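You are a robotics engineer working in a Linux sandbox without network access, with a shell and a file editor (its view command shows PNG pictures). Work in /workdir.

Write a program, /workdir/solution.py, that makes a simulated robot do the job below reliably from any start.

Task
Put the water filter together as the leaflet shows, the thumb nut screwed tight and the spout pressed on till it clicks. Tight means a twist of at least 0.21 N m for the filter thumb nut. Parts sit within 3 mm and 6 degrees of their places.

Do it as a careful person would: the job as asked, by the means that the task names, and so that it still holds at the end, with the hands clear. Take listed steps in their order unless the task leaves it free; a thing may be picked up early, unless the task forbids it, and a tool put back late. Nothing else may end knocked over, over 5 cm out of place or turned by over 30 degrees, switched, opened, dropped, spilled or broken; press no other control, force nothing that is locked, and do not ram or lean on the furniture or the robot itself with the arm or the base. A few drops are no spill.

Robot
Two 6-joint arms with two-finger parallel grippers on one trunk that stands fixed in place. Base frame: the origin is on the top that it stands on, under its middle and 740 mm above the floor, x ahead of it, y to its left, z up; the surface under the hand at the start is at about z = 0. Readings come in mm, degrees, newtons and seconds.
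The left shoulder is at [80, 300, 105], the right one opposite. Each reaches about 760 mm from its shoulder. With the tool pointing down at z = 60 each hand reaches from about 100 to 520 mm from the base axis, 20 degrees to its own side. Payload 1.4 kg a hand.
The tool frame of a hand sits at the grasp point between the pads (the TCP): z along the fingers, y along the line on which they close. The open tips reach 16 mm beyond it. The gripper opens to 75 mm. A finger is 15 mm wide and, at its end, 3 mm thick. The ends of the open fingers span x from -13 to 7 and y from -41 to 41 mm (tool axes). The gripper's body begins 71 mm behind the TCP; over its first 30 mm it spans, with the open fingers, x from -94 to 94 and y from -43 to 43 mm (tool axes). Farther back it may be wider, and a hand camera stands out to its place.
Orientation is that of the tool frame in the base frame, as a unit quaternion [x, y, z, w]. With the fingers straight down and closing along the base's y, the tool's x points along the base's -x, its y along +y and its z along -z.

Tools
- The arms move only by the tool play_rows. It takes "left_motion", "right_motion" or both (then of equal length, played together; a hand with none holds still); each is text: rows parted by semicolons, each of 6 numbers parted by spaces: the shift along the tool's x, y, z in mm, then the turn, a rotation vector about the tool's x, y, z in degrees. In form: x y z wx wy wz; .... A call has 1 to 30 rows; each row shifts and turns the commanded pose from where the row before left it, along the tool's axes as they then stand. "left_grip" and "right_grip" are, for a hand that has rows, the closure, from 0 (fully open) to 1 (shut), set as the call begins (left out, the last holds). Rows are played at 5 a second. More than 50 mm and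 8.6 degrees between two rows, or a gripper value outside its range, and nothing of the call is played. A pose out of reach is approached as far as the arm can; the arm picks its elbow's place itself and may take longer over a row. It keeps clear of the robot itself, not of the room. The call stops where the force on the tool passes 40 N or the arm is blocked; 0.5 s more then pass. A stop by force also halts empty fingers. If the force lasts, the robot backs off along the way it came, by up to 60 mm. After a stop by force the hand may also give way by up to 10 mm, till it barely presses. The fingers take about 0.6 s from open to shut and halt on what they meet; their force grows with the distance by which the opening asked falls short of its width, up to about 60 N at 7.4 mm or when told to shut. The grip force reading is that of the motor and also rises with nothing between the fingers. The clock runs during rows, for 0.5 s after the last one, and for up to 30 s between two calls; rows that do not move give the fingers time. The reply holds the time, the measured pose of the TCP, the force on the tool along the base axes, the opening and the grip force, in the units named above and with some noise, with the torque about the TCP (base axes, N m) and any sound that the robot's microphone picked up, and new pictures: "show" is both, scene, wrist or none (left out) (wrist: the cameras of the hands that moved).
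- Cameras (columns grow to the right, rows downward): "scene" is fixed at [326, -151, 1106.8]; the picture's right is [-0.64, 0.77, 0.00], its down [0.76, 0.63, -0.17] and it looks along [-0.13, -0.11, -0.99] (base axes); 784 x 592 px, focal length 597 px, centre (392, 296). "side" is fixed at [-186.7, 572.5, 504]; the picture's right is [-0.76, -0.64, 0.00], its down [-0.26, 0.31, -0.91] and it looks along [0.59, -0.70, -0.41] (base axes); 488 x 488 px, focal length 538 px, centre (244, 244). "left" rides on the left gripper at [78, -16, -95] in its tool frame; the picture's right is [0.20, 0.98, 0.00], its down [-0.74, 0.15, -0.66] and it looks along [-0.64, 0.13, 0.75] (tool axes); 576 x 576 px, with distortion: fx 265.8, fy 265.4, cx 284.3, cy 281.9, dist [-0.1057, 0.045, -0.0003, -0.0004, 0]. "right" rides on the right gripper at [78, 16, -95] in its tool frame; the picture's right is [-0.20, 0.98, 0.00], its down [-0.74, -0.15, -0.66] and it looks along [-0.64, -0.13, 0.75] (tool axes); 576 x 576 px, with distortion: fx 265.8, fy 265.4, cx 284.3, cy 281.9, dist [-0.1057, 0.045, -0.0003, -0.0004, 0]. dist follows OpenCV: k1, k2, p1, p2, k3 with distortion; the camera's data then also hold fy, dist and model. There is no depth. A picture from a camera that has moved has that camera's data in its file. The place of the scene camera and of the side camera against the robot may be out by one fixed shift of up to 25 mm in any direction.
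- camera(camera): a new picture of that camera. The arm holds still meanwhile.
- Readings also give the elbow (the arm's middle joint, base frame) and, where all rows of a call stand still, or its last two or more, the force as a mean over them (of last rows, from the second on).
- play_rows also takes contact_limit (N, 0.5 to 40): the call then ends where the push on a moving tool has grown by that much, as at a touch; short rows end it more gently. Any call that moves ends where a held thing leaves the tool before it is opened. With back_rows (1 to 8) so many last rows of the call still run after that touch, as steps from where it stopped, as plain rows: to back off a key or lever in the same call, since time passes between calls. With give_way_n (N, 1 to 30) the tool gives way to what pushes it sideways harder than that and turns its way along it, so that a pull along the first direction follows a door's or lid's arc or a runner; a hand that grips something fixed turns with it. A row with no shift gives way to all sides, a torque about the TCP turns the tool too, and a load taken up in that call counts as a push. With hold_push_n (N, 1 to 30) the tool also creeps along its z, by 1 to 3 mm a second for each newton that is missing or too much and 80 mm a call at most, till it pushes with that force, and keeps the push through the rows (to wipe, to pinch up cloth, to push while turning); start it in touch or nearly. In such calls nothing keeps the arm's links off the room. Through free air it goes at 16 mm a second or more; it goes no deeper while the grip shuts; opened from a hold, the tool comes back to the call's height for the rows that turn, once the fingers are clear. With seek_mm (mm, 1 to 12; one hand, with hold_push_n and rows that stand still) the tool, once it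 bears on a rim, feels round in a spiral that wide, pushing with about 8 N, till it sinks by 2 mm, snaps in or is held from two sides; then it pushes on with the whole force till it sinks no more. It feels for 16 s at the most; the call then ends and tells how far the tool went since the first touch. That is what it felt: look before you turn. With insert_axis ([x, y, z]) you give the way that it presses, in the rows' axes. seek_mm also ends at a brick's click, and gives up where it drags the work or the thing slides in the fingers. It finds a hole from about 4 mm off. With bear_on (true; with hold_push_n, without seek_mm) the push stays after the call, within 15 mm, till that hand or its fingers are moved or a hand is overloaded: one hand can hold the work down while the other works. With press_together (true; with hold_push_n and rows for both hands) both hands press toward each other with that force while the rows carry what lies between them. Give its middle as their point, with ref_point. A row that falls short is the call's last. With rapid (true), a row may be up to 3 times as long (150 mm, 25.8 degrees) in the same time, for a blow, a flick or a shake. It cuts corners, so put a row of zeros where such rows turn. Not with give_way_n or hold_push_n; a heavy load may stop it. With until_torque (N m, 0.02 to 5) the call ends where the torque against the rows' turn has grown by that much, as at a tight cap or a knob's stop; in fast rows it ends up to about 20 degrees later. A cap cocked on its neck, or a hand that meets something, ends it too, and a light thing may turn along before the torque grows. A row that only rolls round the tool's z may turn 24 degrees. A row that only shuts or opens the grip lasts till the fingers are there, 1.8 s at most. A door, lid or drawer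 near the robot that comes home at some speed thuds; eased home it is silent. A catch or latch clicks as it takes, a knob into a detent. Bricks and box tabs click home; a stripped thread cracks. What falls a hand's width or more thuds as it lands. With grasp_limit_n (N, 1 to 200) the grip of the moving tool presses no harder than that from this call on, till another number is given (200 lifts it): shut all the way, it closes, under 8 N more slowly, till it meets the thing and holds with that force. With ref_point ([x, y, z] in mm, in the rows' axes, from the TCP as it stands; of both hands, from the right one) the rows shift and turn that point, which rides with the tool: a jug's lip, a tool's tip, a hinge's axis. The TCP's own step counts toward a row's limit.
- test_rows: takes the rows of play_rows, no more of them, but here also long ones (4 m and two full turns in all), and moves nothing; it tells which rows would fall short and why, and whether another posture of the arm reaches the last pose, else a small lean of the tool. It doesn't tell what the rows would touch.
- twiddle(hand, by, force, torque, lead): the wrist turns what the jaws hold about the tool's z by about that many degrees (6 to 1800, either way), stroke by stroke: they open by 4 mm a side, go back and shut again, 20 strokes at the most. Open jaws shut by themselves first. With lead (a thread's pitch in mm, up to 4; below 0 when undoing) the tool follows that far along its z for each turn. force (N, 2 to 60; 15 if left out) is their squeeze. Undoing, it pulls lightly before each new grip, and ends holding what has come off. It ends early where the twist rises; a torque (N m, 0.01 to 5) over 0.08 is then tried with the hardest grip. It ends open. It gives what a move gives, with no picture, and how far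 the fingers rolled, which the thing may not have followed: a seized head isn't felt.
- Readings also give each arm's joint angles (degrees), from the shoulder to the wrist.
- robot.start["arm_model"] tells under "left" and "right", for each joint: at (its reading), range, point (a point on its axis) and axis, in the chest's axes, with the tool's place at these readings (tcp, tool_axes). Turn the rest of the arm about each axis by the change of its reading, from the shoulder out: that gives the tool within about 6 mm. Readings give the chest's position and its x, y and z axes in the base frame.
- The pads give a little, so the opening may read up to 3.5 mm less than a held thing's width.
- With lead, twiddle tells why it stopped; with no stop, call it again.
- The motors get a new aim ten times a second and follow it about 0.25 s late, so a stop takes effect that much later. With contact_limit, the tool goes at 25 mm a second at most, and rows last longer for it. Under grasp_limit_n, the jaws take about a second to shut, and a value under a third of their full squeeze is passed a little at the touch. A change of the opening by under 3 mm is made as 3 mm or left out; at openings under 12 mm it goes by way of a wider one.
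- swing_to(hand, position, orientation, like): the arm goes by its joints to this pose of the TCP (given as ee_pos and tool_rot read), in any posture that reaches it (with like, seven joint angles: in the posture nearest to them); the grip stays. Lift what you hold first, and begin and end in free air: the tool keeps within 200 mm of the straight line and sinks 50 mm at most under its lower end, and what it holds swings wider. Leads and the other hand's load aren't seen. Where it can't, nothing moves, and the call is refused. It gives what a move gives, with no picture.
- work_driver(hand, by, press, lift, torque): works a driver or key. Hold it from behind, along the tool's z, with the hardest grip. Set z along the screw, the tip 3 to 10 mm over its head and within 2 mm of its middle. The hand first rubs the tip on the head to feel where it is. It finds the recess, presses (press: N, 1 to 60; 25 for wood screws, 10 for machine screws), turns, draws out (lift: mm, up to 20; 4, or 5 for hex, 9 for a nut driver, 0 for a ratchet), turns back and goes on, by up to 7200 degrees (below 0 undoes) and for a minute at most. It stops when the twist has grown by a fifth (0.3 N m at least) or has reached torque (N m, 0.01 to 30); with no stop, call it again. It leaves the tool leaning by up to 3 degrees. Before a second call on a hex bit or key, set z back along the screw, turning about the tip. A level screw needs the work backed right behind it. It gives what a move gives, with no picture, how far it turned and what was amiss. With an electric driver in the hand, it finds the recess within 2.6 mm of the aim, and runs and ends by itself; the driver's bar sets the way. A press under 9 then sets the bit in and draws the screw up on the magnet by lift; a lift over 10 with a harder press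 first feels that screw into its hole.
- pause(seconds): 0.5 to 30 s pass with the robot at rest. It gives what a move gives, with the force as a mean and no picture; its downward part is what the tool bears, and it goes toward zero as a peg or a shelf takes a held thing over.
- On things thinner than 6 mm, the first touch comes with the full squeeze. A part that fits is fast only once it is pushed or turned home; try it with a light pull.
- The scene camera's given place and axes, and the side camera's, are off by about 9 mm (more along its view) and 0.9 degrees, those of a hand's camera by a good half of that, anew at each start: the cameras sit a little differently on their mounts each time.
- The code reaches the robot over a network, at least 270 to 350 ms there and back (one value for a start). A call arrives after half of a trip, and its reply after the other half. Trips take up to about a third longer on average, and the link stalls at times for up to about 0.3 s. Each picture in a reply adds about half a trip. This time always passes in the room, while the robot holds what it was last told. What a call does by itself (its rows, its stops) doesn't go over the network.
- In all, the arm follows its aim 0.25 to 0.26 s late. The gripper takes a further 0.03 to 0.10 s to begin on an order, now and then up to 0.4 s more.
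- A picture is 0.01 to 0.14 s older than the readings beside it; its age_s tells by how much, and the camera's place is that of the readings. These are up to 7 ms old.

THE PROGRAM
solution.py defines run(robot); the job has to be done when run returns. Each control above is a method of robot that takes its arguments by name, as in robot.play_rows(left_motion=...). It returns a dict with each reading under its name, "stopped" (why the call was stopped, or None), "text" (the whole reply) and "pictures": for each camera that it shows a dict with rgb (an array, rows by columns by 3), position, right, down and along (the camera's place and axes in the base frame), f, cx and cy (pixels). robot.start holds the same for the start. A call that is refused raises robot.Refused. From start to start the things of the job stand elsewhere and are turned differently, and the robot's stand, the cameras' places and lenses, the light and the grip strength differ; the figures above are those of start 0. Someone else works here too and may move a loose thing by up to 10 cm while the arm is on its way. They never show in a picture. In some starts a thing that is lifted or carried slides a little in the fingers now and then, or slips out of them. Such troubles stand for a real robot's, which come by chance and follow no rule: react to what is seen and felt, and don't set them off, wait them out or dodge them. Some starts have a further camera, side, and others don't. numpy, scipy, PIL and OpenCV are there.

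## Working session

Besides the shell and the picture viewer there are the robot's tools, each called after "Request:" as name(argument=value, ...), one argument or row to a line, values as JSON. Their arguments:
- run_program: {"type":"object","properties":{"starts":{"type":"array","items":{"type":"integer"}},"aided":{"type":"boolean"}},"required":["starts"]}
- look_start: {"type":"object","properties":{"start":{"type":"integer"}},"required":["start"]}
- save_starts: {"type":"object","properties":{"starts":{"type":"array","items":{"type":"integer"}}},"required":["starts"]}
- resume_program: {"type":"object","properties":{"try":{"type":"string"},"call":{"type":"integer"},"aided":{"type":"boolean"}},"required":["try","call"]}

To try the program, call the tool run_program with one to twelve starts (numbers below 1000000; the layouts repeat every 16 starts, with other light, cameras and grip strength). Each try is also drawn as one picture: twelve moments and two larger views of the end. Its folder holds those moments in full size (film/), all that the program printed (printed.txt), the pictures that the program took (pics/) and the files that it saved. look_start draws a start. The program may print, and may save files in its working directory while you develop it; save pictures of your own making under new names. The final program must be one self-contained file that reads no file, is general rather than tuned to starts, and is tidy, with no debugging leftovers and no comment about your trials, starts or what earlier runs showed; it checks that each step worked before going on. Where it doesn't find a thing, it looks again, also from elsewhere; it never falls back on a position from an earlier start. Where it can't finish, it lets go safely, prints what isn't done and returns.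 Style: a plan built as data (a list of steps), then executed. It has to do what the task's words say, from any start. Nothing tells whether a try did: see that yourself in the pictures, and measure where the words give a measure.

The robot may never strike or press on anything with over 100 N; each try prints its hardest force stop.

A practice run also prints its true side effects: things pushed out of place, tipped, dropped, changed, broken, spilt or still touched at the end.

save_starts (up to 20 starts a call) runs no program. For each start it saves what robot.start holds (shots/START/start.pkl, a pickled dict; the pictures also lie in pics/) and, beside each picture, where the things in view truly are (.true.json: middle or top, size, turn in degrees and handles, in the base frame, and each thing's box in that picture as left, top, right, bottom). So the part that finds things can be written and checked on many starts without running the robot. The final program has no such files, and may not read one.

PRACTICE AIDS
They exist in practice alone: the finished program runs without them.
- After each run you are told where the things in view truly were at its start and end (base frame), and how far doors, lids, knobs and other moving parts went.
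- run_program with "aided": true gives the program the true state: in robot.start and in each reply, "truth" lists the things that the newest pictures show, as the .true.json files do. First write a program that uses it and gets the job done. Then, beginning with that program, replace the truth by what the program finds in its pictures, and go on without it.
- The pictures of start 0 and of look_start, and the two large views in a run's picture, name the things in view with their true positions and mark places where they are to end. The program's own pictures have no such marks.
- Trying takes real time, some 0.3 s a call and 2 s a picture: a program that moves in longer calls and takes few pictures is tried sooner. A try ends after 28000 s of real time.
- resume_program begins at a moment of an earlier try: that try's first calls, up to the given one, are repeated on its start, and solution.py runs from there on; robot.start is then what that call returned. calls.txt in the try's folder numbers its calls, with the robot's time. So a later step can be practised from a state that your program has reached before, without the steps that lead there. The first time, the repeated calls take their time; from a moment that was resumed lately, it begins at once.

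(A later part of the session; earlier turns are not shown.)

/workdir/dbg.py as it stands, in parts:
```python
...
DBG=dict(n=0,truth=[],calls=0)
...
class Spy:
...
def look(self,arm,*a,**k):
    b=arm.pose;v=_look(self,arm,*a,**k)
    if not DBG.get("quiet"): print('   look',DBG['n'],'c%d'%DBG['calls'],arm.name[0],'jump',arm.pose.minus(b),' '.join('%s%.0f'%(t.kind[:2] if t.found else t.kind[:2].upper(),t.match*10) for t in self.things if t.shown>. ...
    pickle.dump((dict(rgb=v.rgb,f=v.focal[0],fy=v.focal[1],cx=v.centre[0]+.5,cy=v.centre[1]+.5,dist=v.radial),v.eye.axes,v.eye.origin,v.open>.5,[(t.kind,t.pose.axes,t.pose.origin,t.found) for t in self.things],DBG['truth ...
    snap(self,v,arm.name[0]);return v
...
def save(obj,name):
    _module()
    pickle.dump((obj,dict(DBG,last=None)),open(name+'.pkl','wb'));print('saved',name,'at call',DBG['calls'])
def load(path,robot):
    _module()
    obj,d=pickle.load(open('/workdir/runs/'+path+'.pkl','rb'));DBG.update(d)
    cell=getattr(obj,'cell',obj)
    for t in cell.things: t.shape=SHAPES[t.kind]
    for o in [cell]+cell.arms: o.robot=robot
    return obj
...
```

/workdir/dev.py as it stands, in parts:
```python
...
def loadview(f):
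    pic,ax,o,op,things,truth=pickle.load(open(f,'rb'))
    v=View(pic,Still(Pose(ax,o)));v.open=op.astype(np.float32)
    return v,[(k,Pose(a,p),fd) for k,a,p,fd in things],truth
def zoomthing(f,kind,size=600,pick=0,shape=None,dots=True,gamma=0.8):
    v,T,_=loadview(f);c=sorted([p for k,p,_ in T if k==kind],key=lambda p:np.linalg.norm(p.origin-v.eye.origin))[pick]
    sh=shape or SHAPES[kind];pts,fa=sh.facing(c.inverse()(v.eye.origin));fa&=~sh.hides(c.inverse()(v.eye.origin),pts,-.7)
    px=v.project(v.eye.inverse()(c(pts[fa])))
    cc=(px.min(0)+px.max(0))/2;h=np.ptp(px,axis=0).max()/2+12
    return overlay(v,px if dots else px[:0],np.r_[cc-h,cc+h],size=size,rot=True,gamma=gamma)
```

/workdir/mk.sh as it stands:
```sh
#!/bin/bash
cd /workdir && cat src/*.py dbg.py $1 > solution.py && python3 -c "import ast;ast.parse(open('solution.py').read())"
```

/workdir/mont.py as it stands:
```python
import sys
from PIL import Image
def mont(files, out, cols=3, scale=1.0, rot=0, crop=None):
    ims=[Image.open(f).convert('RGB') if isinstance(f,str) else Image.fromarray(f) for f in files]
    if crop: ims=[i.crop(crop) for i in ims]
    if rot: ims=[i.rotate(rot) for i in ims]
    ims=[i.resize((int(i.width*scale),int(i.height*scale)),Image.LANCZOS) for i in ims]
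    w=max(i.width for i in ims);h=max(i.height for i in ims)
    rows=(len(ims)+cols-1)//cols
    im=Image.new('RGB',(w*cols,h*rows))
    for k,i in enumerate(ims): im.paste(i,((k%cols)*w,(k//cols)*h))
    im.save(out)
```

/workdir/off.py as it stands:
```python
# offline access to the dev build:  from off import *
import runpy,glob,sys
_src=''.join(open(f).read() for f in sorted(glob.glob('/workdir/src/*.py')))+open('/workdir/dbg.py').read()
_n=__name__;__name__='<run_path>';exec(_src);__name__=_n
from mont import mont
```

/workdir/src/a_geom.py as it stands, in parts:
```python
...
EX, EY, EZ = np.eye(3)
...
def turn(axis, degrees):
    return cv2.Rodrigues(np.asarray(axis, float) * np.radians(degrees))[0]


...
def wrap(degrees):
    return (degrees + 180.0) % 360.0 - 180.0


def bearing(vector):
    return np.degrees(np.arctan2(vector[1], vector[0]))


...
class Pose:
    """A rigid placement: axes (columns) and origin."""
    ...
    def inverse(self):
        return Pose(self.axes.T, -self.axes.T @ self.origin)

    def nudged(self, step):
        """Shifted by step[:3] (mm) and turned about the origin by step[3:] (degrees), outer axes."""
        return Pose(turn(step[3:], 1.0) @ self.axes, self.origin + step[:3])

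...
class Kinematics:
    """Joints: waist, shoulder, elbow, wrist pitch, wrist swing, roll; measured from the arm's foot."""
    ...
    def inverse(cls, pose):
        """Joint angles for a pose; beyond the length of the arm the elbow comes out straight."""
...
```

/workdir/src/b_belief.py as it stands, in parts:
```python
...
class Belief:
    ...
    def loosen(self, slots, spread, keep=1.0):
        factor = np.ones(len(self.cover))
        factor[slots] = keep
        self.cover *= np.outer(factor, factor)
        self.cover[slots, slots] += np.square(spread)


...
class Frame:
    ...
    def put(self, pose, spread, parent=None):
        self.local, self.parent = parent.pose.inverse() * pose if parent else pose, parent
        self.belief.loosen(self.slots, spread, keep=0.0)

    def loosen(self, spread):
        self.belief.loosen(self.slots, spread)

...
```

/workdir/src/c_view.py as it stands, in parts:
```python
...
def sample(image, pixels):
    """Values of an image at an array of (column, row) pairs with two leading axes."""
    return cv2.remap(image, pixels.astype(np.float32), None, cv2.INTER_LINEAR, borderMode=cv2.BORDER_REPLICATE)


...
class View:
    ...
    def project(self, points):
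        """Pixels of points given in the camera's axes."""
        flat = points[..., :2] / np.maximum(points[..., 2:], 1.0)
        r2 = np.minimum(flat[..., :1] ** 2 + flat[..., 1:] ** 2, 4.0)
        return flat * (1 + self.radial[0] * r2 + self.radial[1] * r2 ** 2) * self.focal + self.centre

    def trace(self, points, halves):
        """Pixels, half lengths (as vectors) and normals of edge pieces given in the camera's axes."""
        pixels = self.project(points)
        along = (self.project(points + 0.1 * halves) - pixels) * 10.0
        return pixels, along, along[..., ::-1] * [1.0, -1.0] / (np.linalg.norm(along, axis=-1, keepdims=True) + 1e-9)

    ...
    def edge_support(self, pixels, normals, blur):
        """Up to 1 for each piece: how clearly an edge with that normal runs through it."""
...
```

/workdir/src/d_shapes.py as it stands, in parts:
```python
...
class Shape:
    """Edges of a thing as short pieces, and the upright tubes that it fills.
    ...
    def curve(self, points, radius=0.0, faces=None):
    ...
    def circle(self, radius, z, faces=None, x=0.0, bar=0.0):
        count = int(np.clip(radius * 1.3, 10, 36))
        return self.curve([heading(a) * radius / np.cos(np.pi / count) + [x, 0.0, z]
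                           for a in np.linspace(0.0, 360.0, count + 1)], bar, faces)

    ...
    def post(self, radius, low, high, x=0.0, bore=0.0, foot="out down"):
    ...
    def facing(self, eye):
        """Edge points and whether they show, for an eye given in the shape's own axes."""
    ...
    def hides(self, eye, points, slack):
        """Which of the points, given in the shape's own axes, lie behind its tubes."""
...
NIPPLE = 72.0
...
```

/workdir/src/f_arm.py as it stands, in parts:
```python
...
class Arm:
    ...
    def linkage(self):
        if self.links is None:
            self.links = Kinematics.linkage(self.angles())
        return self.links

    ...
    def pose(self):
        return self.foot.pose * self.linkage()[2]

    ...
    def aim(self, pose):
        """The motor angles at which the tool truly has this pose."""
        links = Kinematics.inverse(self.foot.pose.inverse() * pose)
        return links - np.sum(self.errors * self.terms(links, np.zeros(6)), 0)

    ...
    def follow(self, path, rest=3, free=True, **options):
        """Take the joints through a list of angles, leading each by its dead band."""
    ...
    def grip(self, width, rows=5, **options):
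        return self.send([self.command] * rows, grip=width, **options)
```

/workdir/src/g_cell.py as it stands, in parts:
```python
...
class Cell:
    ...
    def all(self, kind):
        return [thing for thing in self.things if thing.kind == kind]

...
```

View /workdir/v/leaf.png

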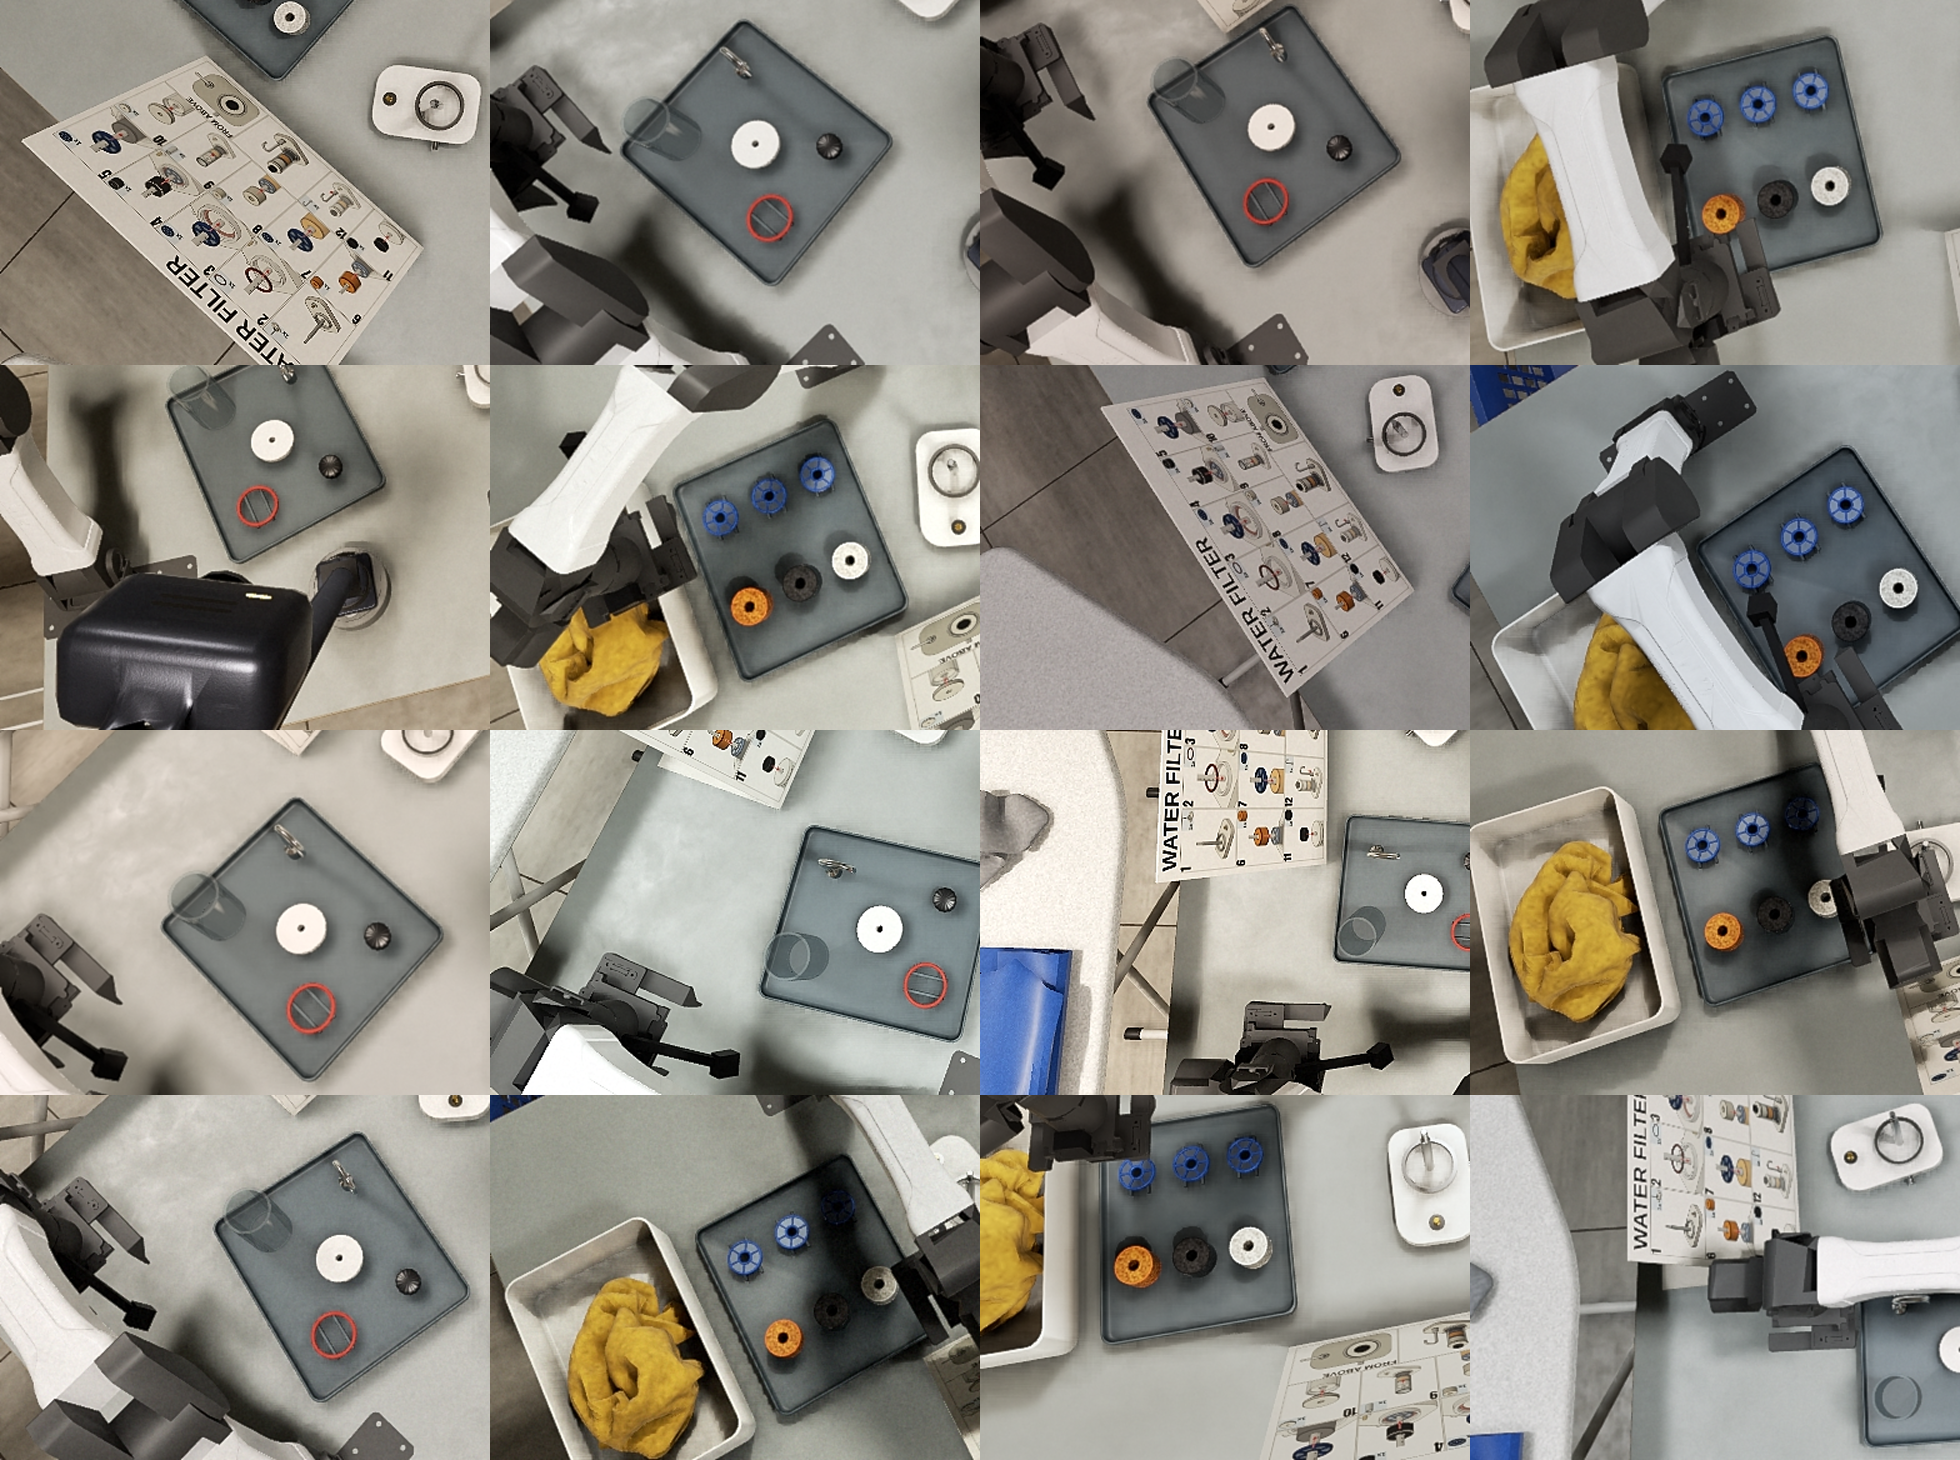

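```bash
cd /workdir && cat > x9.py <<'E'
def run(robot):
    robot=Spy(robot);job=load('020_start0/sp2',robot);cell=job.cell;arm=cell.arms[1];base=job.base;sp=arm.held
    np.set_printoptions(precision=1);DBG['quiet']=1
    def over(z,yaw):
        return Pose(turn(EZ,yaw),base.pose([NIPPLE,0,z]))*sp.local.inverse()
    def tell(tag):
        p=base.pose.inverse()*sp.pose
        print(tag,'c%d'%DBG['calls'],p.origin-[72,0,0],'tilt',np.degrees(p.axes[:2,2]),'yaw %.1f'%bearing(p.axes[:,0]),'F',arm.force,'T',arm.torque.round(2).tolist(),[(t['centre'],t['yaw'],t.get('tilt'),t['foot_top_z'][0]) for t in DBG['truth'] if 'spout' in t['name'] or 'base' in t['name']])
    tgt=bearing(base.pose.axes[:,0]);tell('start')
    y0=bearing(sp.pose.axes[:,0])
    arm.follow([arm.aim(over(27,y)) for y in np.linspace(y0,y0+wrap(tgt-y0),12)[1:]],free=False)
    sp.loosen([.5,.3,.5,.5,2,1]);cell.look(arm);tell('turned')
    save(job,'sp4')
    for z in (24,21,18,15,12,9,6):
        arm.follow([arm.aim(over(z,tgt))]*2,free=False,show='wrist');tell(z)
        print('    ',DBG['last']['text'][:0],[k for k in DBG['last'] if not k.startswith(('left','right'))])
        if any('sound' in k or 'heard' in k for k in DBG['last']): print(DBG['last']['text']);break
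    sp.loosen([.5,.3,.5,.5,2,1]);cell.look(arm);tell('pressed')
    arm.follow([arm.aim(over(26,tgt))]*2,free=False);tell('eased')
    arm.grip(28);arm.held=None;sp.put(sp.pose,[1,1,1,2,2,3],base);cell.look(arm);tell('free')
E
./mk.sh x9.py
```

```text
(no output)
```

Request:
resume_program(
  try="020_start0",
  call=42,
  aided=true,
)

```text
start 0: the program ran to its end; ended at 133 s after 6 calls; force stops 0; side effects: wf spout is still touched; picture: runs/021_start0/film.png
truly, at the start (base frame, mm): filter base middle [348.0, -243.0, 82.0], turned -57.0 degrees; seal ring middle [220.0, 124.0, 15.0], turned -89.0 degrees; strainer disc middle [260.0, -472.0, 17.0], turned -90.0 degrees; carbon cartridge middle [380.0, -540.0, 21.0], turned -90.0 degrees; strainer disc middle [260.0, -540.0, 17.0], turned -90.0 degrees; resin cartridge middle [380.0, -608.0, 21.0], turned -90.0 degrees; strainer disc middle [260.0, -608.0, 17.0], turned -90.0 degrees; mineral cartridge middle [380.0, -472.0, 21.0], turned -90.0 degrees; filter sleeve middle [380.0, 127.0, 64.0], turned -89.0 degrees; filter lid middle [296.0, 70.0, 14.0], turned -89.0 degrees; filter thumb nut middle [222.0, 14.0, 16.0], turned -89.0 degrees; filter spout middle [360.0, 12.0, 66.0], turned -179.0 degrees; cartridge tray middle [330.0, -540.0, 9.0], turned -90.0 degrees; small washing tub middle [315.0, -780.0, 45.0], turned -90.0 degrees; small yellow t-shirt middle [326.0, -788.0, 36.0], its own corners (two of the hem, then the upper outer ends) [[301.0, -836.0, 5.0], [309.0, -768.0, 5.0], [294.0, -704.0, 5.0], [367.0, -833.0, 5.0]], the middle of its top edge [344.0, -728.0, 40.0], 19% lying open; housing tray middle [296.0, 70.0, 10.0], turned -89.0 degrees
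truly, at the end (base frame, mm): filter base middle [351.0, -246.0, 82.0], turned -54.0 degrees; seal ring middle [220.0, 124.0, 15.0], turned -89.0 degrees; strainer disc middle [260.0, -472.0, 17.0], turned -90.0 degrees; carbon cartridge middle [380.0, -540.0, 21.0], turned -90.0 degrees; strainer disc middle [260.0, -540.0, 17.0], turned -90.0 degrees; resin cartridge middle [380.0, -608.0, 21.0], turned -90.0 degrees; strainer disc middle [260.0, -608.0, 17.0], turned -90.0 degrees; mineral cartridge middle [380.0, -472.0, 21.0], turned -90.0 degrees; filter sleeve middle [380.0, 127.0, 64.0], turned -89.0 degrees; filter lid middle [296.0, 70.0, 14.0], turned -89.0 degrees; filter thumb nut middle [222.0, 14.0, 16.0], turned -89.0 degrees; filter spout middle [388.0, -304.0, 86.0], turned -68.0 degrees; filter leaflet middle [598.0, -326.0, 133.0], turned -90.0 degrees; cartridge tray middle [330.0, -540.0, 9.0], turned -90.0 degrees; housing tray middle [296.0, 70.0, 10.0], turned -89.0 degrees; orange flannel middle [30.0, 652.0, 234.0], its own corners [[26.0, 789.0, 144.0], [20.0, 525.0, 144.0], [31.0, 525.0, 149.0], [39.0, 782.0, 149.0]], 8% lying open
start c42 [ 0.6 -0.6 28.9] tilt [-0.   0.7] yaw -58.6 F [-3.7  0.9  2.9] T [-0.08, 0.05, -0.05] [([348.0, -243.0, 82.0], -57.0, 0, 0.0), ([369.0, -303.0, 87.0], -115.0, 0, 27.0)]
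turned c44 [ 2.8  0.9 28.3] tilt [-2.8  1.1] yaw -11.6 F [-12.9   2.1   1.4] T [0.07, -0.13, 0.03] [([348.0, -243.0, 82.0], -57.0, 0, 0.0), ([385.0, -303.0, 87.0], -69.0, 3, 27.0)]
saved sp4 at call 44
  ! 45 play_rows ['snap']
24 c45 [13.4  5.6 27.6] tilt [-3.5  1.2] yaw -12.6 F [-20.1   2.9   4.2] T [-0.02, -0.6, 0.32] [([355.0, -248.0, 87.0], -56.0, 4, -1.0), ([392.0, -307.0, 87.0], -69.0, 5, 25.0)]
      ['stopped', 'text', 'time', 'chest position', 'chest axes', 'heard', 'truth', 'pictures']
time: 127.2
left_ee_pos: [279.3, 348.4, 232.5]
left_tool_rot: [-0.124, 0.971, 0.035, 0.2]
left_ft_force: [2.8, -0.5, 2.0]
left_mean force: [2.4, -0.64, 2.13]
left_torque: [-0.03, -0.12, 0.06]
left_finger_gap: 75.0
left_finger_force: 0.0
left_joint angles: [-11.2, -16.7, 0.0, 93.9, 79.5, 92.4, 2.8]
left_elbow: [5.1, 289.1, 358.0]
right_ee_pos: [393.3, -298.0, 126.8]
right_tool_rot: [0.793, -0.571, -0.182, -0.105]
right_ft_force: [-20.1, 2.9, 4.2]
right_mean force: [-19.88, 3.06, 4.68]
right_torque: [-0.02, -0.6, 0.32]
right_finger_gap: 7.3
right_finger_force: 54.2
right_joint angles: [-3.7, 20.8, 0.0, 79.1, 92.1, 68.7, -114.4]
right_elbow: [173.0, -306.9, 351.9]
right joints allow a turn about the tool's z of: [10.0, 0.0]
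chest position: [-0.1, -0.0, 105.1]
chest axes: [[1.0, 0.0, 0.0002], [0.0, 1.0, -0.0001], [-0.0002, 0.0001, 1.0]]
heard: snap
pressed c45 [13.6  5.5 27.5] tilt [-3.6  1.2] yaw -12.6 F [-20.1   2.9   4.2] T [-0.02, -0.6, 0.32] [([355.0, -248.0, 87.0], -56.0, 4, -1.0), ([392.0, -307.0, 87.0], -69.0, 5, 25.0)]
eased c46 [13.7  5.8 27.7] tilt [-3.5  1.3] yaw -12.6 F [-21.5   3.1   3.8] T [-0.17, -0.61, 0.4] [([355.0, -248.0, 87.0], -55.0, 4, -1.0), ([392.0, -307.0, 87.0], -69.0, 5, 25.0)]
free c48 [18.2  9.2 21.6] tilt [-3.2  1.2] yaw -11.6 F [-8.1  0.4 -2. ] T [-0.06, -0.07, 0.01] [([351.0, -246.0, 82.0], -54.0, 0, 0.0), ([388.0, -304.0, 86.0], -68.0, 0, 26.0)]
```

```bash
cd /workdir && cat > k1.py <<'E'
from off import *
np.set_printoptions(precision=2)
R=[]
for f in ('runs/020_start0/joints.pkl','runs/021_start0/joints.pkl'):
    fh=open(f,'rb')
    while True:
        try: R.append(pickle.load(fh))
        except EOFError: break
D=[];Tq=[]
for name,c,ok,cmd,q,F,T in R:
    pts,axes,tool=Kinematics.linkage(q)
    tau=np.array([a@(np.cross((tool.origin-p)/1000,F)+T) for p,a in zip(pts,axes)])
    D.append(cmd-q);Tq.append(tau);print(c,ok,cmd-q,tau)
D=np.array(D);Tq=np.array(Tq)
for j in range(6):
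    p=np.polyfit(D[:,j],Tq[:,j],1);print(j,p,np.std(Tq[:,j]-np.polyval(p,D[:,j])), 'Nm/rad',p[0]*57.3)
E
python3 k1.py
```

```text
24 True [ 0.33  1.26 -1.64  1.55 -1.48 -1.41] [-0.14  1.2   2.08  1.65 -0.    0.24]
25 True [ 0.67  0.83 -0.33  0.68 -1.15 -1.14] [-0.76  1.15  2.09  1.85 -0.14  0.29]
26 True [ 0.67  0.83 -0.33  0.68 -1.15 -1.14] [-0.72  1.41  2.3   1.95 -0.15  0.32]
27 True [ 0.78 -2.01  1.1  -1.49 -1.14 -0.86] [-0.16 -0.57 -1.67 -1.42 -0.07 -0.1 ]
28 True [ 0.78 -2.01  1.1  -1.49 -1.14 -0.86] [-0.25 -0.57 -1.81 -1.59 -0.08 -0.13]
29 True [ 0.25  0.88  0.7  -1.42 -1.26 -1.16] [-0.2  -0.46 -0.05  0.29 -0.07  0.17]
30 True [ 0.19  0.88  0.68 -1.3  -1.02 -0.79] [-0.07 -0.18  0.13  0.29 -0.    0.11]
31 True [ 0.02  1.15 -1.07  1.12 -0.17 -0.15] [-0.38  1.44  2.44  1.83 -0.05  0.27]
32 True [ 0.02  1.15 -1.07  1.12 -0.17 -0.15] [-0.14  1.26  2.29  1.77  0.06  0.2 ]
33 True [-0.25 -1.74  1.17 -1.47  0.82  0.87] [-0.02 -0.3  -1.39 -0.99  0.05  0.05]
34 True [-0.25 -1.74  1.17 -1.47  0.82  0.87] [-0.16 -0.22 -1.53 -1.21  0.01  0.09]
35 True [ 0.1   0.94  0.23 -0.5   0.98  0.74] [ 0.04 -0.06  0.54  0.56 -0.03 -0.15]
36 True [ 0.1   0.94  0.23 -0.5   0.98  0.74] [ 0.19  0.15  0.51  0.38  0.03 -0.13]
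37 True [ 0.12 -0.31  1.19 -0.2   1.03  0.97] [-0.14 -0.18 -0.8  -0.59 -0.04  0.01]
38 True [ 0.17  0.99  0.05 -0.09 -0.05  1.03] [-0.13 -0.02  0.29  0.33 -0.02 -0.1 ]
39 True [ 0.22 -1.61  1.03 -1.56 -0.   -1.02] [-0.35 -0.55 -1.44 -0.86 -0.13  0.2 ]
40 True [ 0.24  0.96  0.42 -1.85 -0.13 -0.2 ] [ 0.23 -0.67  0.29  0.9   0.06 -0.17]
41 True [ 0.28  1.86  0.13 -0.37 -0.16  1.29] [ 0.47 -1.    0.11  0.94  0.23 -0.23]
42 True [ 0.28  1.86  0.13 -0.37 -0.16  1.29] [ 0.27 -0.89  0.17  0.91  0.12 -0.22]
43 True [ 0.27  1.   -0.12 -0.18 -0.08  0.58] [ 0.15  0.23  0.56  0.38  0.08 -0.13]
44 True [ 0.27  1.   -0.12 -0.18 -0.08  0.58] [-0.1   0.09  0.37  0.29 -0.04 -0.12]
46 True [ 0.27  1.   -0.12 -0.18 -0.08  0.58] [-0.23  0.13  0.6   0.5  -0.14 -0.13]
43 True [ 0.4   2.12 -1.78 -4.29 -2.16  2.54] [ 0.89 -1.14  2.35  3.09  0.36 -0.37]
44 True [ 0.4   2.12 -1.78 -4.29 -2.16  2.54] [ 0.83 -0.84  2.52  3.06  0.28 -0.41]
45 True [-0.81  3.05 -2.   -4.28 -0.94  3.33] [ 1.33 -2.35  3.04  4.44  0.22 -0.29]
46 True [-0.81  2.95 -2.31 -4.39  1.54  3.31] [ 1.49 -2.28  3.41  4.74  0.06 -0.29]
47 True [-0.36  1.16 -1.27 -4.45  1.27  1.57] [ 0.22  0.09  1.92  1.78 -0.16 -0.29]
48 True [-0.36  1.16 -1.27 -4.45  1.27  1.57] [ 0.15  0.43  2.2   1.81 -0.18 -0.3 ]
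0 [-0.77  0.19] 0.416687042502427 Nm/rad -43.98050975051662
1 [-0.14 -0.06] 0.9103810957063226 Nm/rad -8.137412720879874
2 [-1.34  0.49] 0.5114409036793626 Nm/rad -76.81658226279878
3 [-0.35  0.52] 1.435937622487413 Nm/rad -20.313476963926426
4 [-0.05 -0.  ] 0.1266980299560896 Nm/rad -2.6590380439018793
5 [-0.13  0.01] 0.12871041636865707 Nm/rad -7.290056775761261
```

```bash
cd /workdir && cat > k2.py <<'E'
from off import *
np.set_printoptions(precision=2)
R=[]
for f in ('runs/020_start0/joints.pkl','runs/021_start0/joints.pkl'):
    fh=open(f,'rb')
    while True:
        try: R.append(pickle.load(fh))
        except EOFError: break
def J(q):
    pts,axes,tool=Kinematics.linkage(q)
    return np.vstack([np.cross(axes,(tool.origin-pts)/1000).T,axes.T])
for hyp,w in [('full',1),('w',.5),('w',.3),('w',.2),('w',.1),('w',.05),('w',.02),('trans',0)]:
    A=[];b=[]
    for name,c,ok,cmd,q,F,T in R:
        j=J(q)
        if hyp=='full': M=np.linalg.inv(j.T)[:3]
        elif hyp=='trans': M=np.linalg.pinv(j[:3].T)
        else: M=np.linalg.solve(j@j.T+np.diag([0,0,0,1,1,1])*(1/w-1)*.1,j)[:3]
        A.append(np.c_[-M*np.radians(cmd-q),M]);b.append(F)
    A=np.vstack(A);b=np.concatenate(b)
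    x=np.linalg.solve(A.T@A+np.diag([1e-5]*6+[1e-1]*6),A.T@b)
    print(hyp,w,x,np.std(b-A@x))
A=[];b=[]
for name,c,ok,cmd,q,F,T in R:
    M=np.linalg.inv(J(q).T)[3:];A.append(np.c_[-M*np.radians(cmd-q),M]);b.append(T)
A=np.vstack(A);b=np.concatenate(b);x=np.linalg.solve(A.T@A+np.diag([1e-7]*6+[1e-3]*6),A.T@b);print('T',x,np.std(b-A@x),np.std(b))
E
python3 k2.py
```

```text
full 1 [22.81 46.68 13.67  3.87 39.98  2.51  0.69 -0.36 -0.05  0.07 -0.3   0.63] 2.0531407660089607
w 0.5 [29.9  51.9  36.15 19.41 40.67  5.31 -0.24  0.34  0.57  0.34  0.53 -0.5 ] 1.6690966824336189
w 0.3 [24.11 52.27 55.77 29.89 28.98 12.66  0.02  1.11  0.96  0.92  1.27 -0.16] 1.4729267612781138
w 0.2 [ 9.64 52.29 69.77 32.74 13.43 22.08  0.47  2.06  1.05  1.94  1.88  0.77] 1.4401781764237276
w 0.1 [-8.56 51.03 92.34 31.17  1.93 43.45  1.11  3.4   0.02  3.72  1.5   2.77] 1.5053406555536128
w 0.05 [ -7.03  47.54 112.85  25.59   8.33  86.32   0.81   3.34  -1.17   3.85  -0.46   1.98] 1.5999736733538559
w 0.02 [  7.82  41.34 127.29  17.82  21.52 179.28   0.74   3.34  -2.36   3.94  -1.44   0.86] 1.6407783516801975
trans 0 [ 67.98  39.08 139.68  15.48  48.3  176.48  -0.65   2.61  -2.61   3.14   2.01   1.27] 1.7300117610329815
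T [11.35  1.48  3.47 -1.19  2.54 -3.31 -0.06  0.38 -0.13 -0.4  -0.08  0.03] 0.08809020155497181 0.12818653809489058
```

```bash
cd /workdir && ls runs/020_start0/*.pkl runs/021_start0/*.pkl runs/010_start0/v*.pkl | tr '\n' ' '; python3 - <<'E'
from dev import *
fs=sorted(glob.glob('runs/020_start0/v*.pkl'))
ims=[zoomthing(f,'spout',size=480,dots=d) for f in fs[:4]+fs[-1:] for d in (False,True)]
mont(ims[:8]+ims[8:],'v/a.png',cols=4)
E
```

```text
runs/010_start0/v001.pkl runs/010_start0/v002.pkl runs/010_start0/v003.pkl runs/010_start0/v004.pkl runs/010_start0/v005.pkl runs/010_start0/v006.pkl runs/010_start0/v007.pkl runs/010_start0/v008.pkl runs/020_start0/joints.pkl runs/020_start0/sp1.pkl runs/020_start0/sp2.pkl runs/020_start0/sp3.pkl runs/020_start0/v009.pkl runs/020_start0/v010.pkl runs/020_start0/v011.pkl runs/020_start0/v012.pkl runs/020_start0/v013.pkl runs/020_start0/v014.pkl runs/020_start0/v015.pkl runs/020_start0/v016.pkl runs/021_start0/joints.pkl runs/021_start0/sp4.pkl runs/021_start0/v015.pkl runs/021_start0/v016.pkl runs/021_start0/v017.pkl 
```

View /workdir/v/a.png

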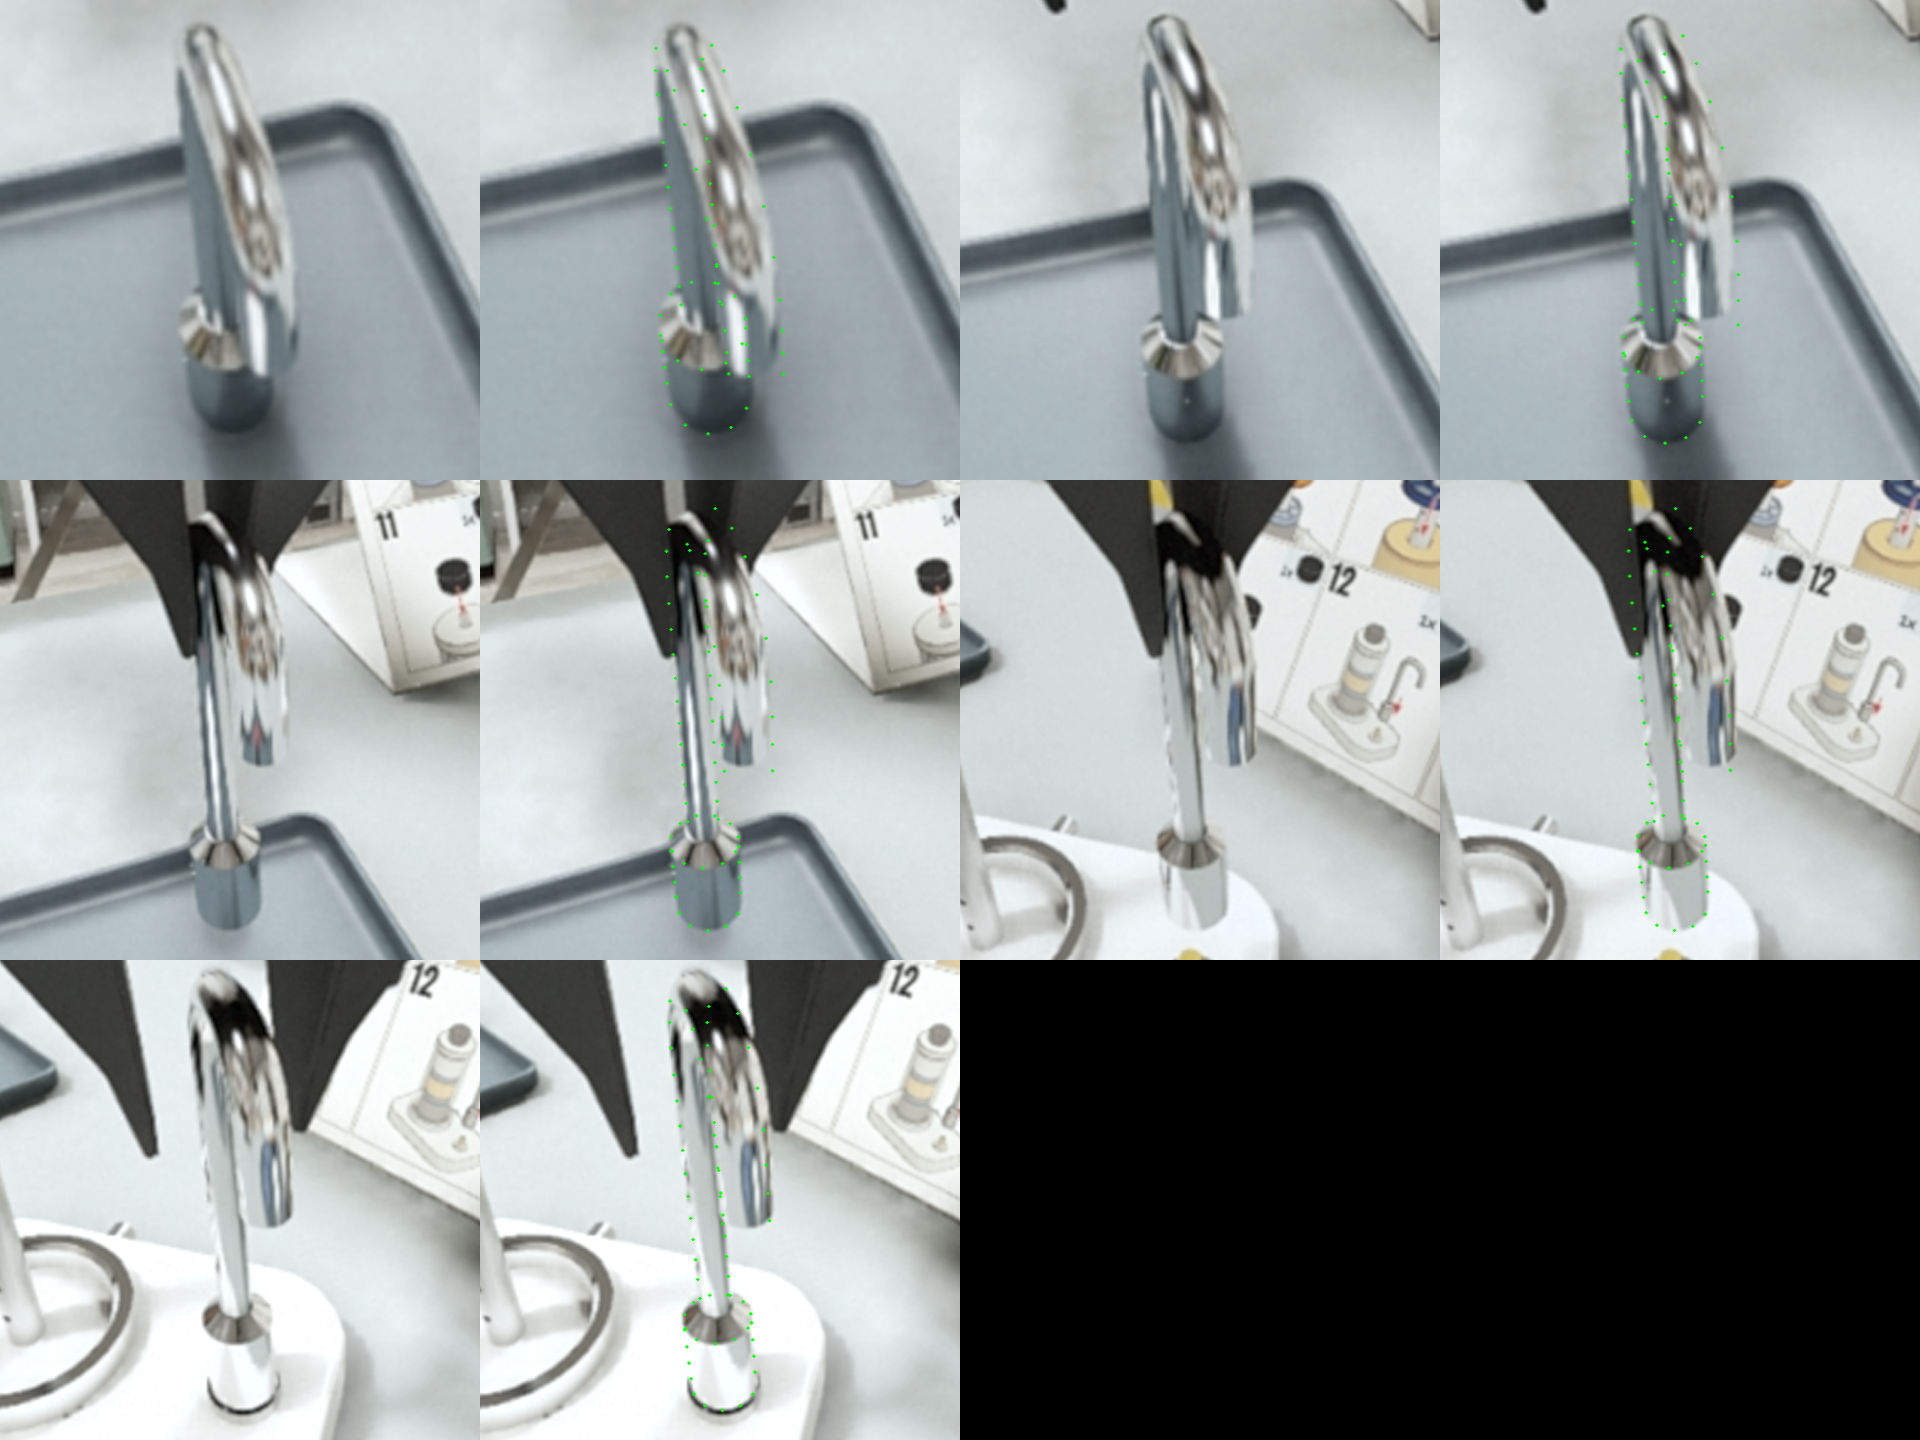

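```bash
cd /workdir && python3 - <<'E'
from dev import *
fs=sorted(glob.glob('runs/015_start0/v*.pkl')+glob.glob('runs/016_start0/v*.pkl')+glob.glob('runs/011_start0/v*.pkl'))
L=[]
for f in fs:
    v,T,_=loadview(f);p=[p for k,p,_ in T if k=='spout'][0]
    c=v.eye.inverse()(p([[20,0,0],[20,0,120]]));px=v.project(c)
    if (c[:,2]>30).all() and (px>20).all() and (px<556).all() and sample(v.open,px[None]).min()>.9:
        e=p.inverse()(v.eye.origin);L.append((np.linalg.norm(e)/ (abs(e[1])/np.linalg.norm(e)+.1),f,e))
L.sort(key=lambda l:l[0])
for l in L[:8]: print(l)
ims=[zoomthing(f,'spout',size=480,dots=d) for _,f,_ in L[:6] for d in (False,True)]
mont(ims,'v/a.png',cols=4)
E
```

```text
(np.float64(467.28507163163385), 'runs/015_start0/v056.pkl', array([-18.55, 353.22, 245.06]))
(np.float64(510.4923453038668), 'runs/016_start0/v056.pkl', array([167.84, 251.06, 237.88]))
(np.float64(565.8673971680015), 'runs/011_start0/v022.pkl', array([165.51, 239.93, 270.78]))
(np.float64(609.8585388607192), 'runs/016_start0/v055.pkl', array([167.69, 252.23, 296.54]))
(np.float64(1046.8907761633177), 'runs/016_start0/v059.pkl', array([157.79,  18.41, 122.68]))
(np.float64(1146.2548593475149), 'runs/016_start0/v057.pkl', array([160.7 ,  17.57, 134.63]))
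```

View /workdir/v/a.png

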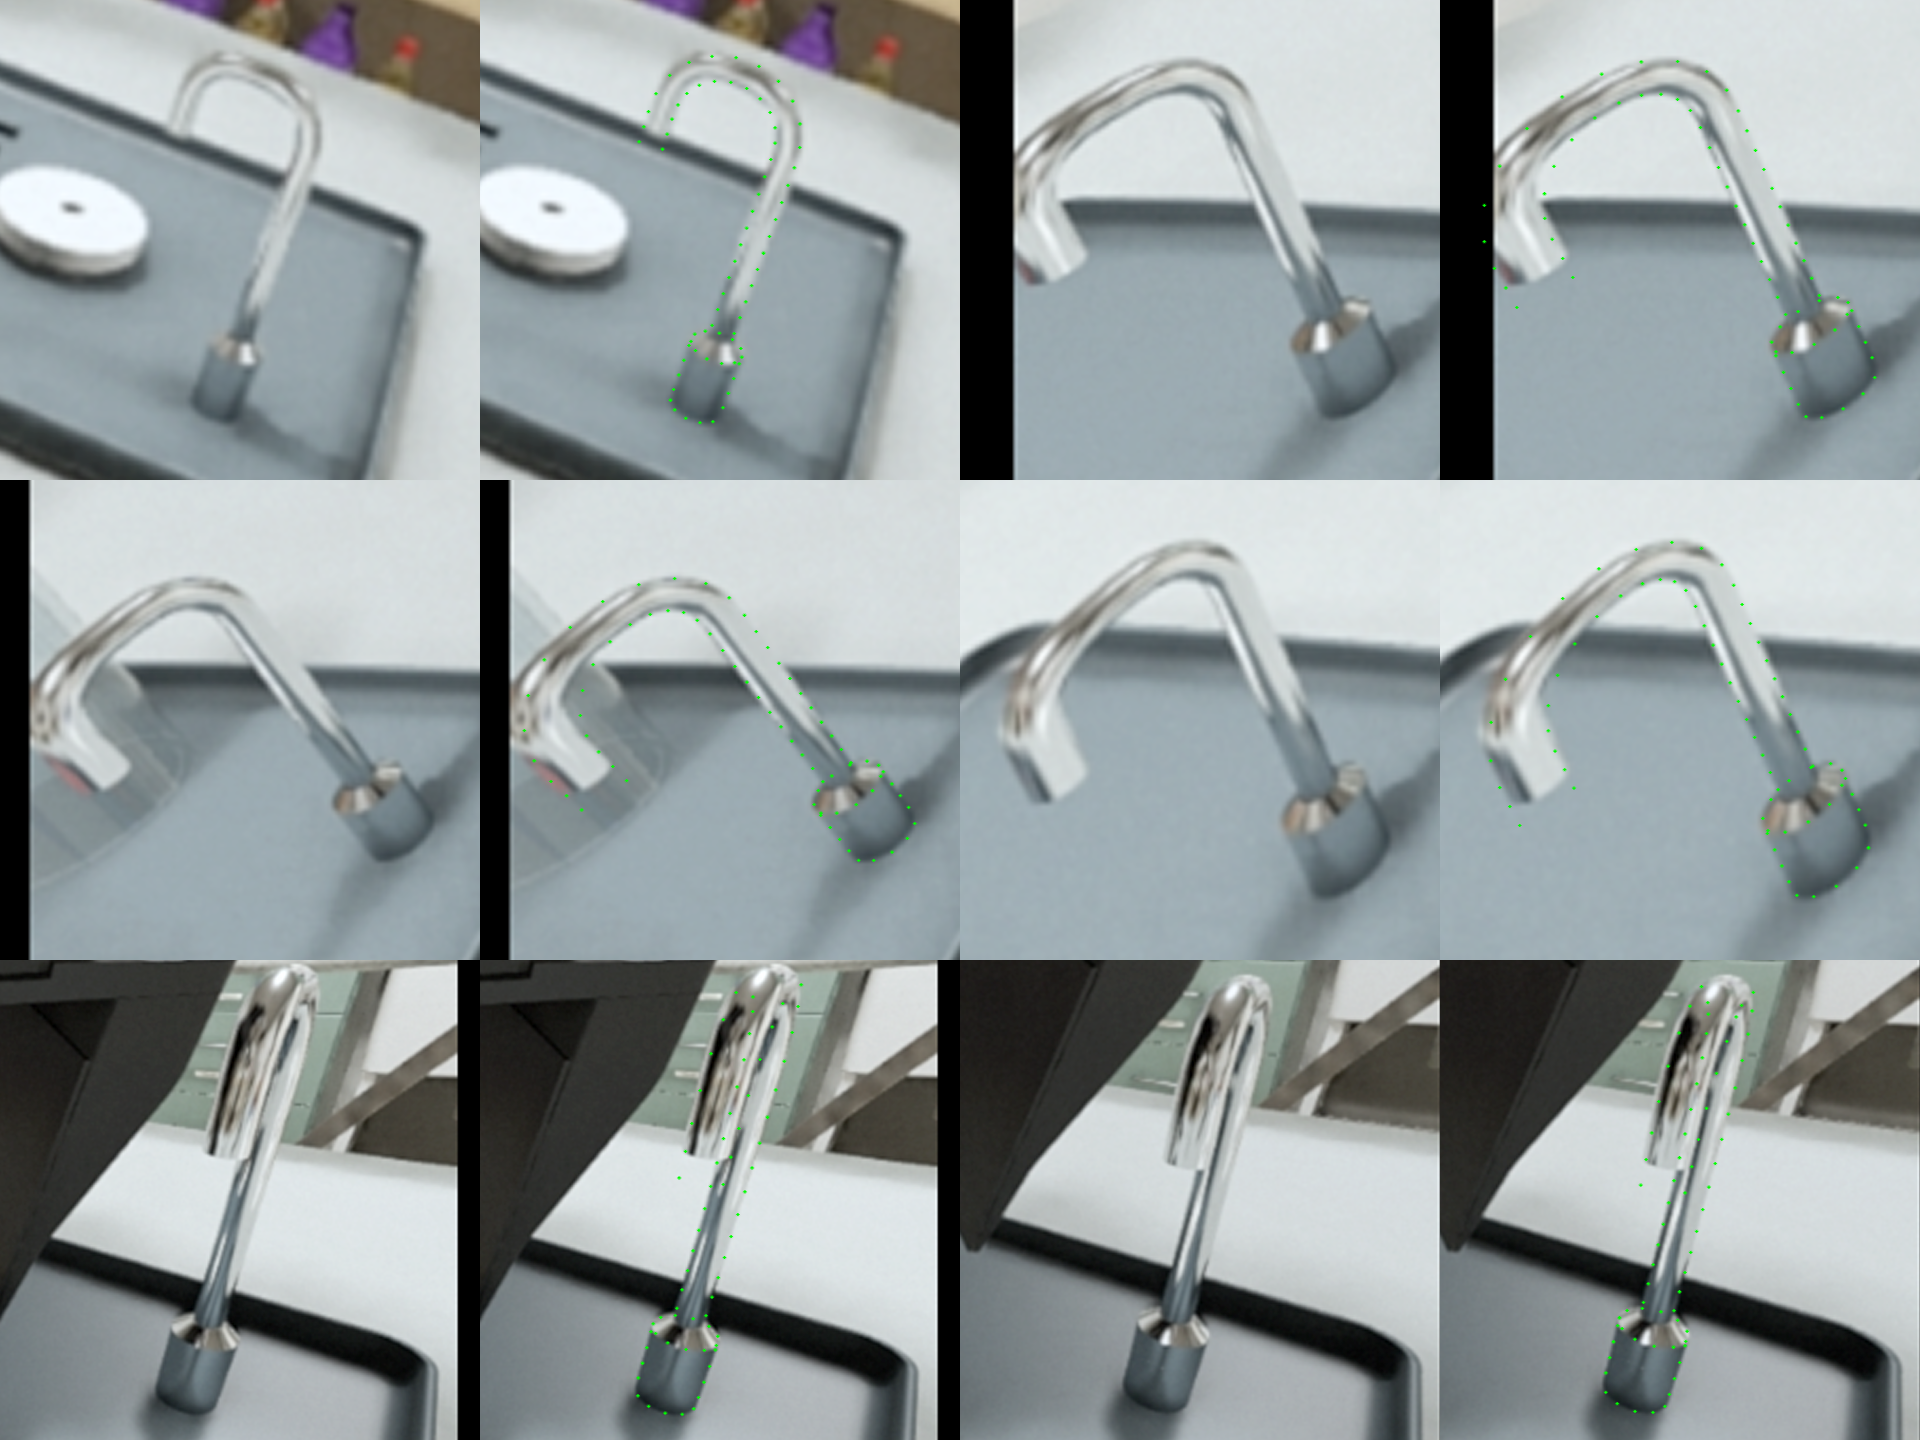

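```bash
cd /workdir && cat > f1.py <<'E'
from dev import *
from scipy.optimize import minimize
fs=['015_start0/v056','016_start0/v056','011_start0/v022','016_start0/v055','016_start0/v059','016_start0/v057','020_start0/v009','020_start0/v010','020_start0/v016']
V=[]
for f in fs:
    v,T,_=loadview('runs/'+f+'.pkl');V.append((v,[p for k,p,_ in T if k=='spout'][0]))
def shape(r,reach,zc,end,fr,fh):
    s=Shape(120,14,(360,30));s.post(fr,0,fh)
    s.curve([[0,0,z] for z in np.linspace(30,zc,14)],r).curve([[reach,0,z] for z in np.linspace(end,zc,4)],r)
    s.curve([[reach/2-reach/2*np.cos(a),0,zc+reach/2*np.sin(a)] for a in np.linspace(0,np.pi,15)],r)
    s.circle(r,end,'out out',reach)
    return s
def score(sh,v,p):
    pts,fa=sh.facing(p.inverse()(v.eye.origin));fa&=~sh.hides(p.inverse()(v.eye.origin),pts,-.7)
    px,al,n=v.trace(v.eye.inverse()(p(pts[fa])),sh.pieces[fa,3:6]@p.axes.T@v.eye.axes)
    return v.edge_support(px[None],n[None],0.5).mean()
x=np.array([3.6,40.5,96,85,8.6,24]);P=[np.zeros(6) for _ in V]
for it in range(4):
    sh=shape(*x)
    for k,(v,p) in enumerate(V):
        r=minimize(lambda d:-score(sh,v,p.nudged(d))+.004*np.sum((d/[1,1,.7,.4,.4,1.5])**2),P[k],method='Powell',options=dict(xtol=.05,ftol=1e-3,direc=np.eye(6)*.3));P[k]=r.x
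    def f(y):
        s=shape(*y);return -np.mean([score(s,v,p.nudged(d)) for (v,p),d in zip(V,P)])
    r=minimize(f,x,method='Nelder-Mead',options=dict(initial_simplex=np.vstack([x,x+np.diag([.2,.6,.8,1,.2,.6])]),maxfev=150));x=r.x;print(x,r.fun)
print(np.array(P))
E
python3 f1.py
```

```text
[ 3.69 40.4  96.01 88.03  9.08 24.47] -0.5709110191578638
[ 3.69 40.4  96.01 88.03  9.08 24.47] -0.5794123051001242
[ 3.69 40.4  96.01 88.03  9.08 24.47] -0.5795351814433649
[ 3.69 40.4  96.01 88.03  9.08 24.47] -0.5795640296309361
[[ 0.43 -0.14 -0.22 -0.03  0.11 -0.45]
 [ 0.25 -0.04 -0.05  0.06 -0.02 -0.02]
 [ 0.22  0.13  0.15  0.21  0.01 -0.66]
 [-0.15 -0.32 -0.11 -0.13  0.21 -1.02]
 [-0.58 -0.01 -0.11 -0.03  0.03 -0.18]
 [ 0.05  0.04 -0.29 -0.22  0.18 -0.28]
 [-0.11 -0.03  0.02 -0.02  0.23 -0.2 ]
 [ 0.33 -0.36 -0.2  -0.23  0.13 -0.83]
 [-0.49 -0.36 -0.3   0.   -0.09  0.64]]
```

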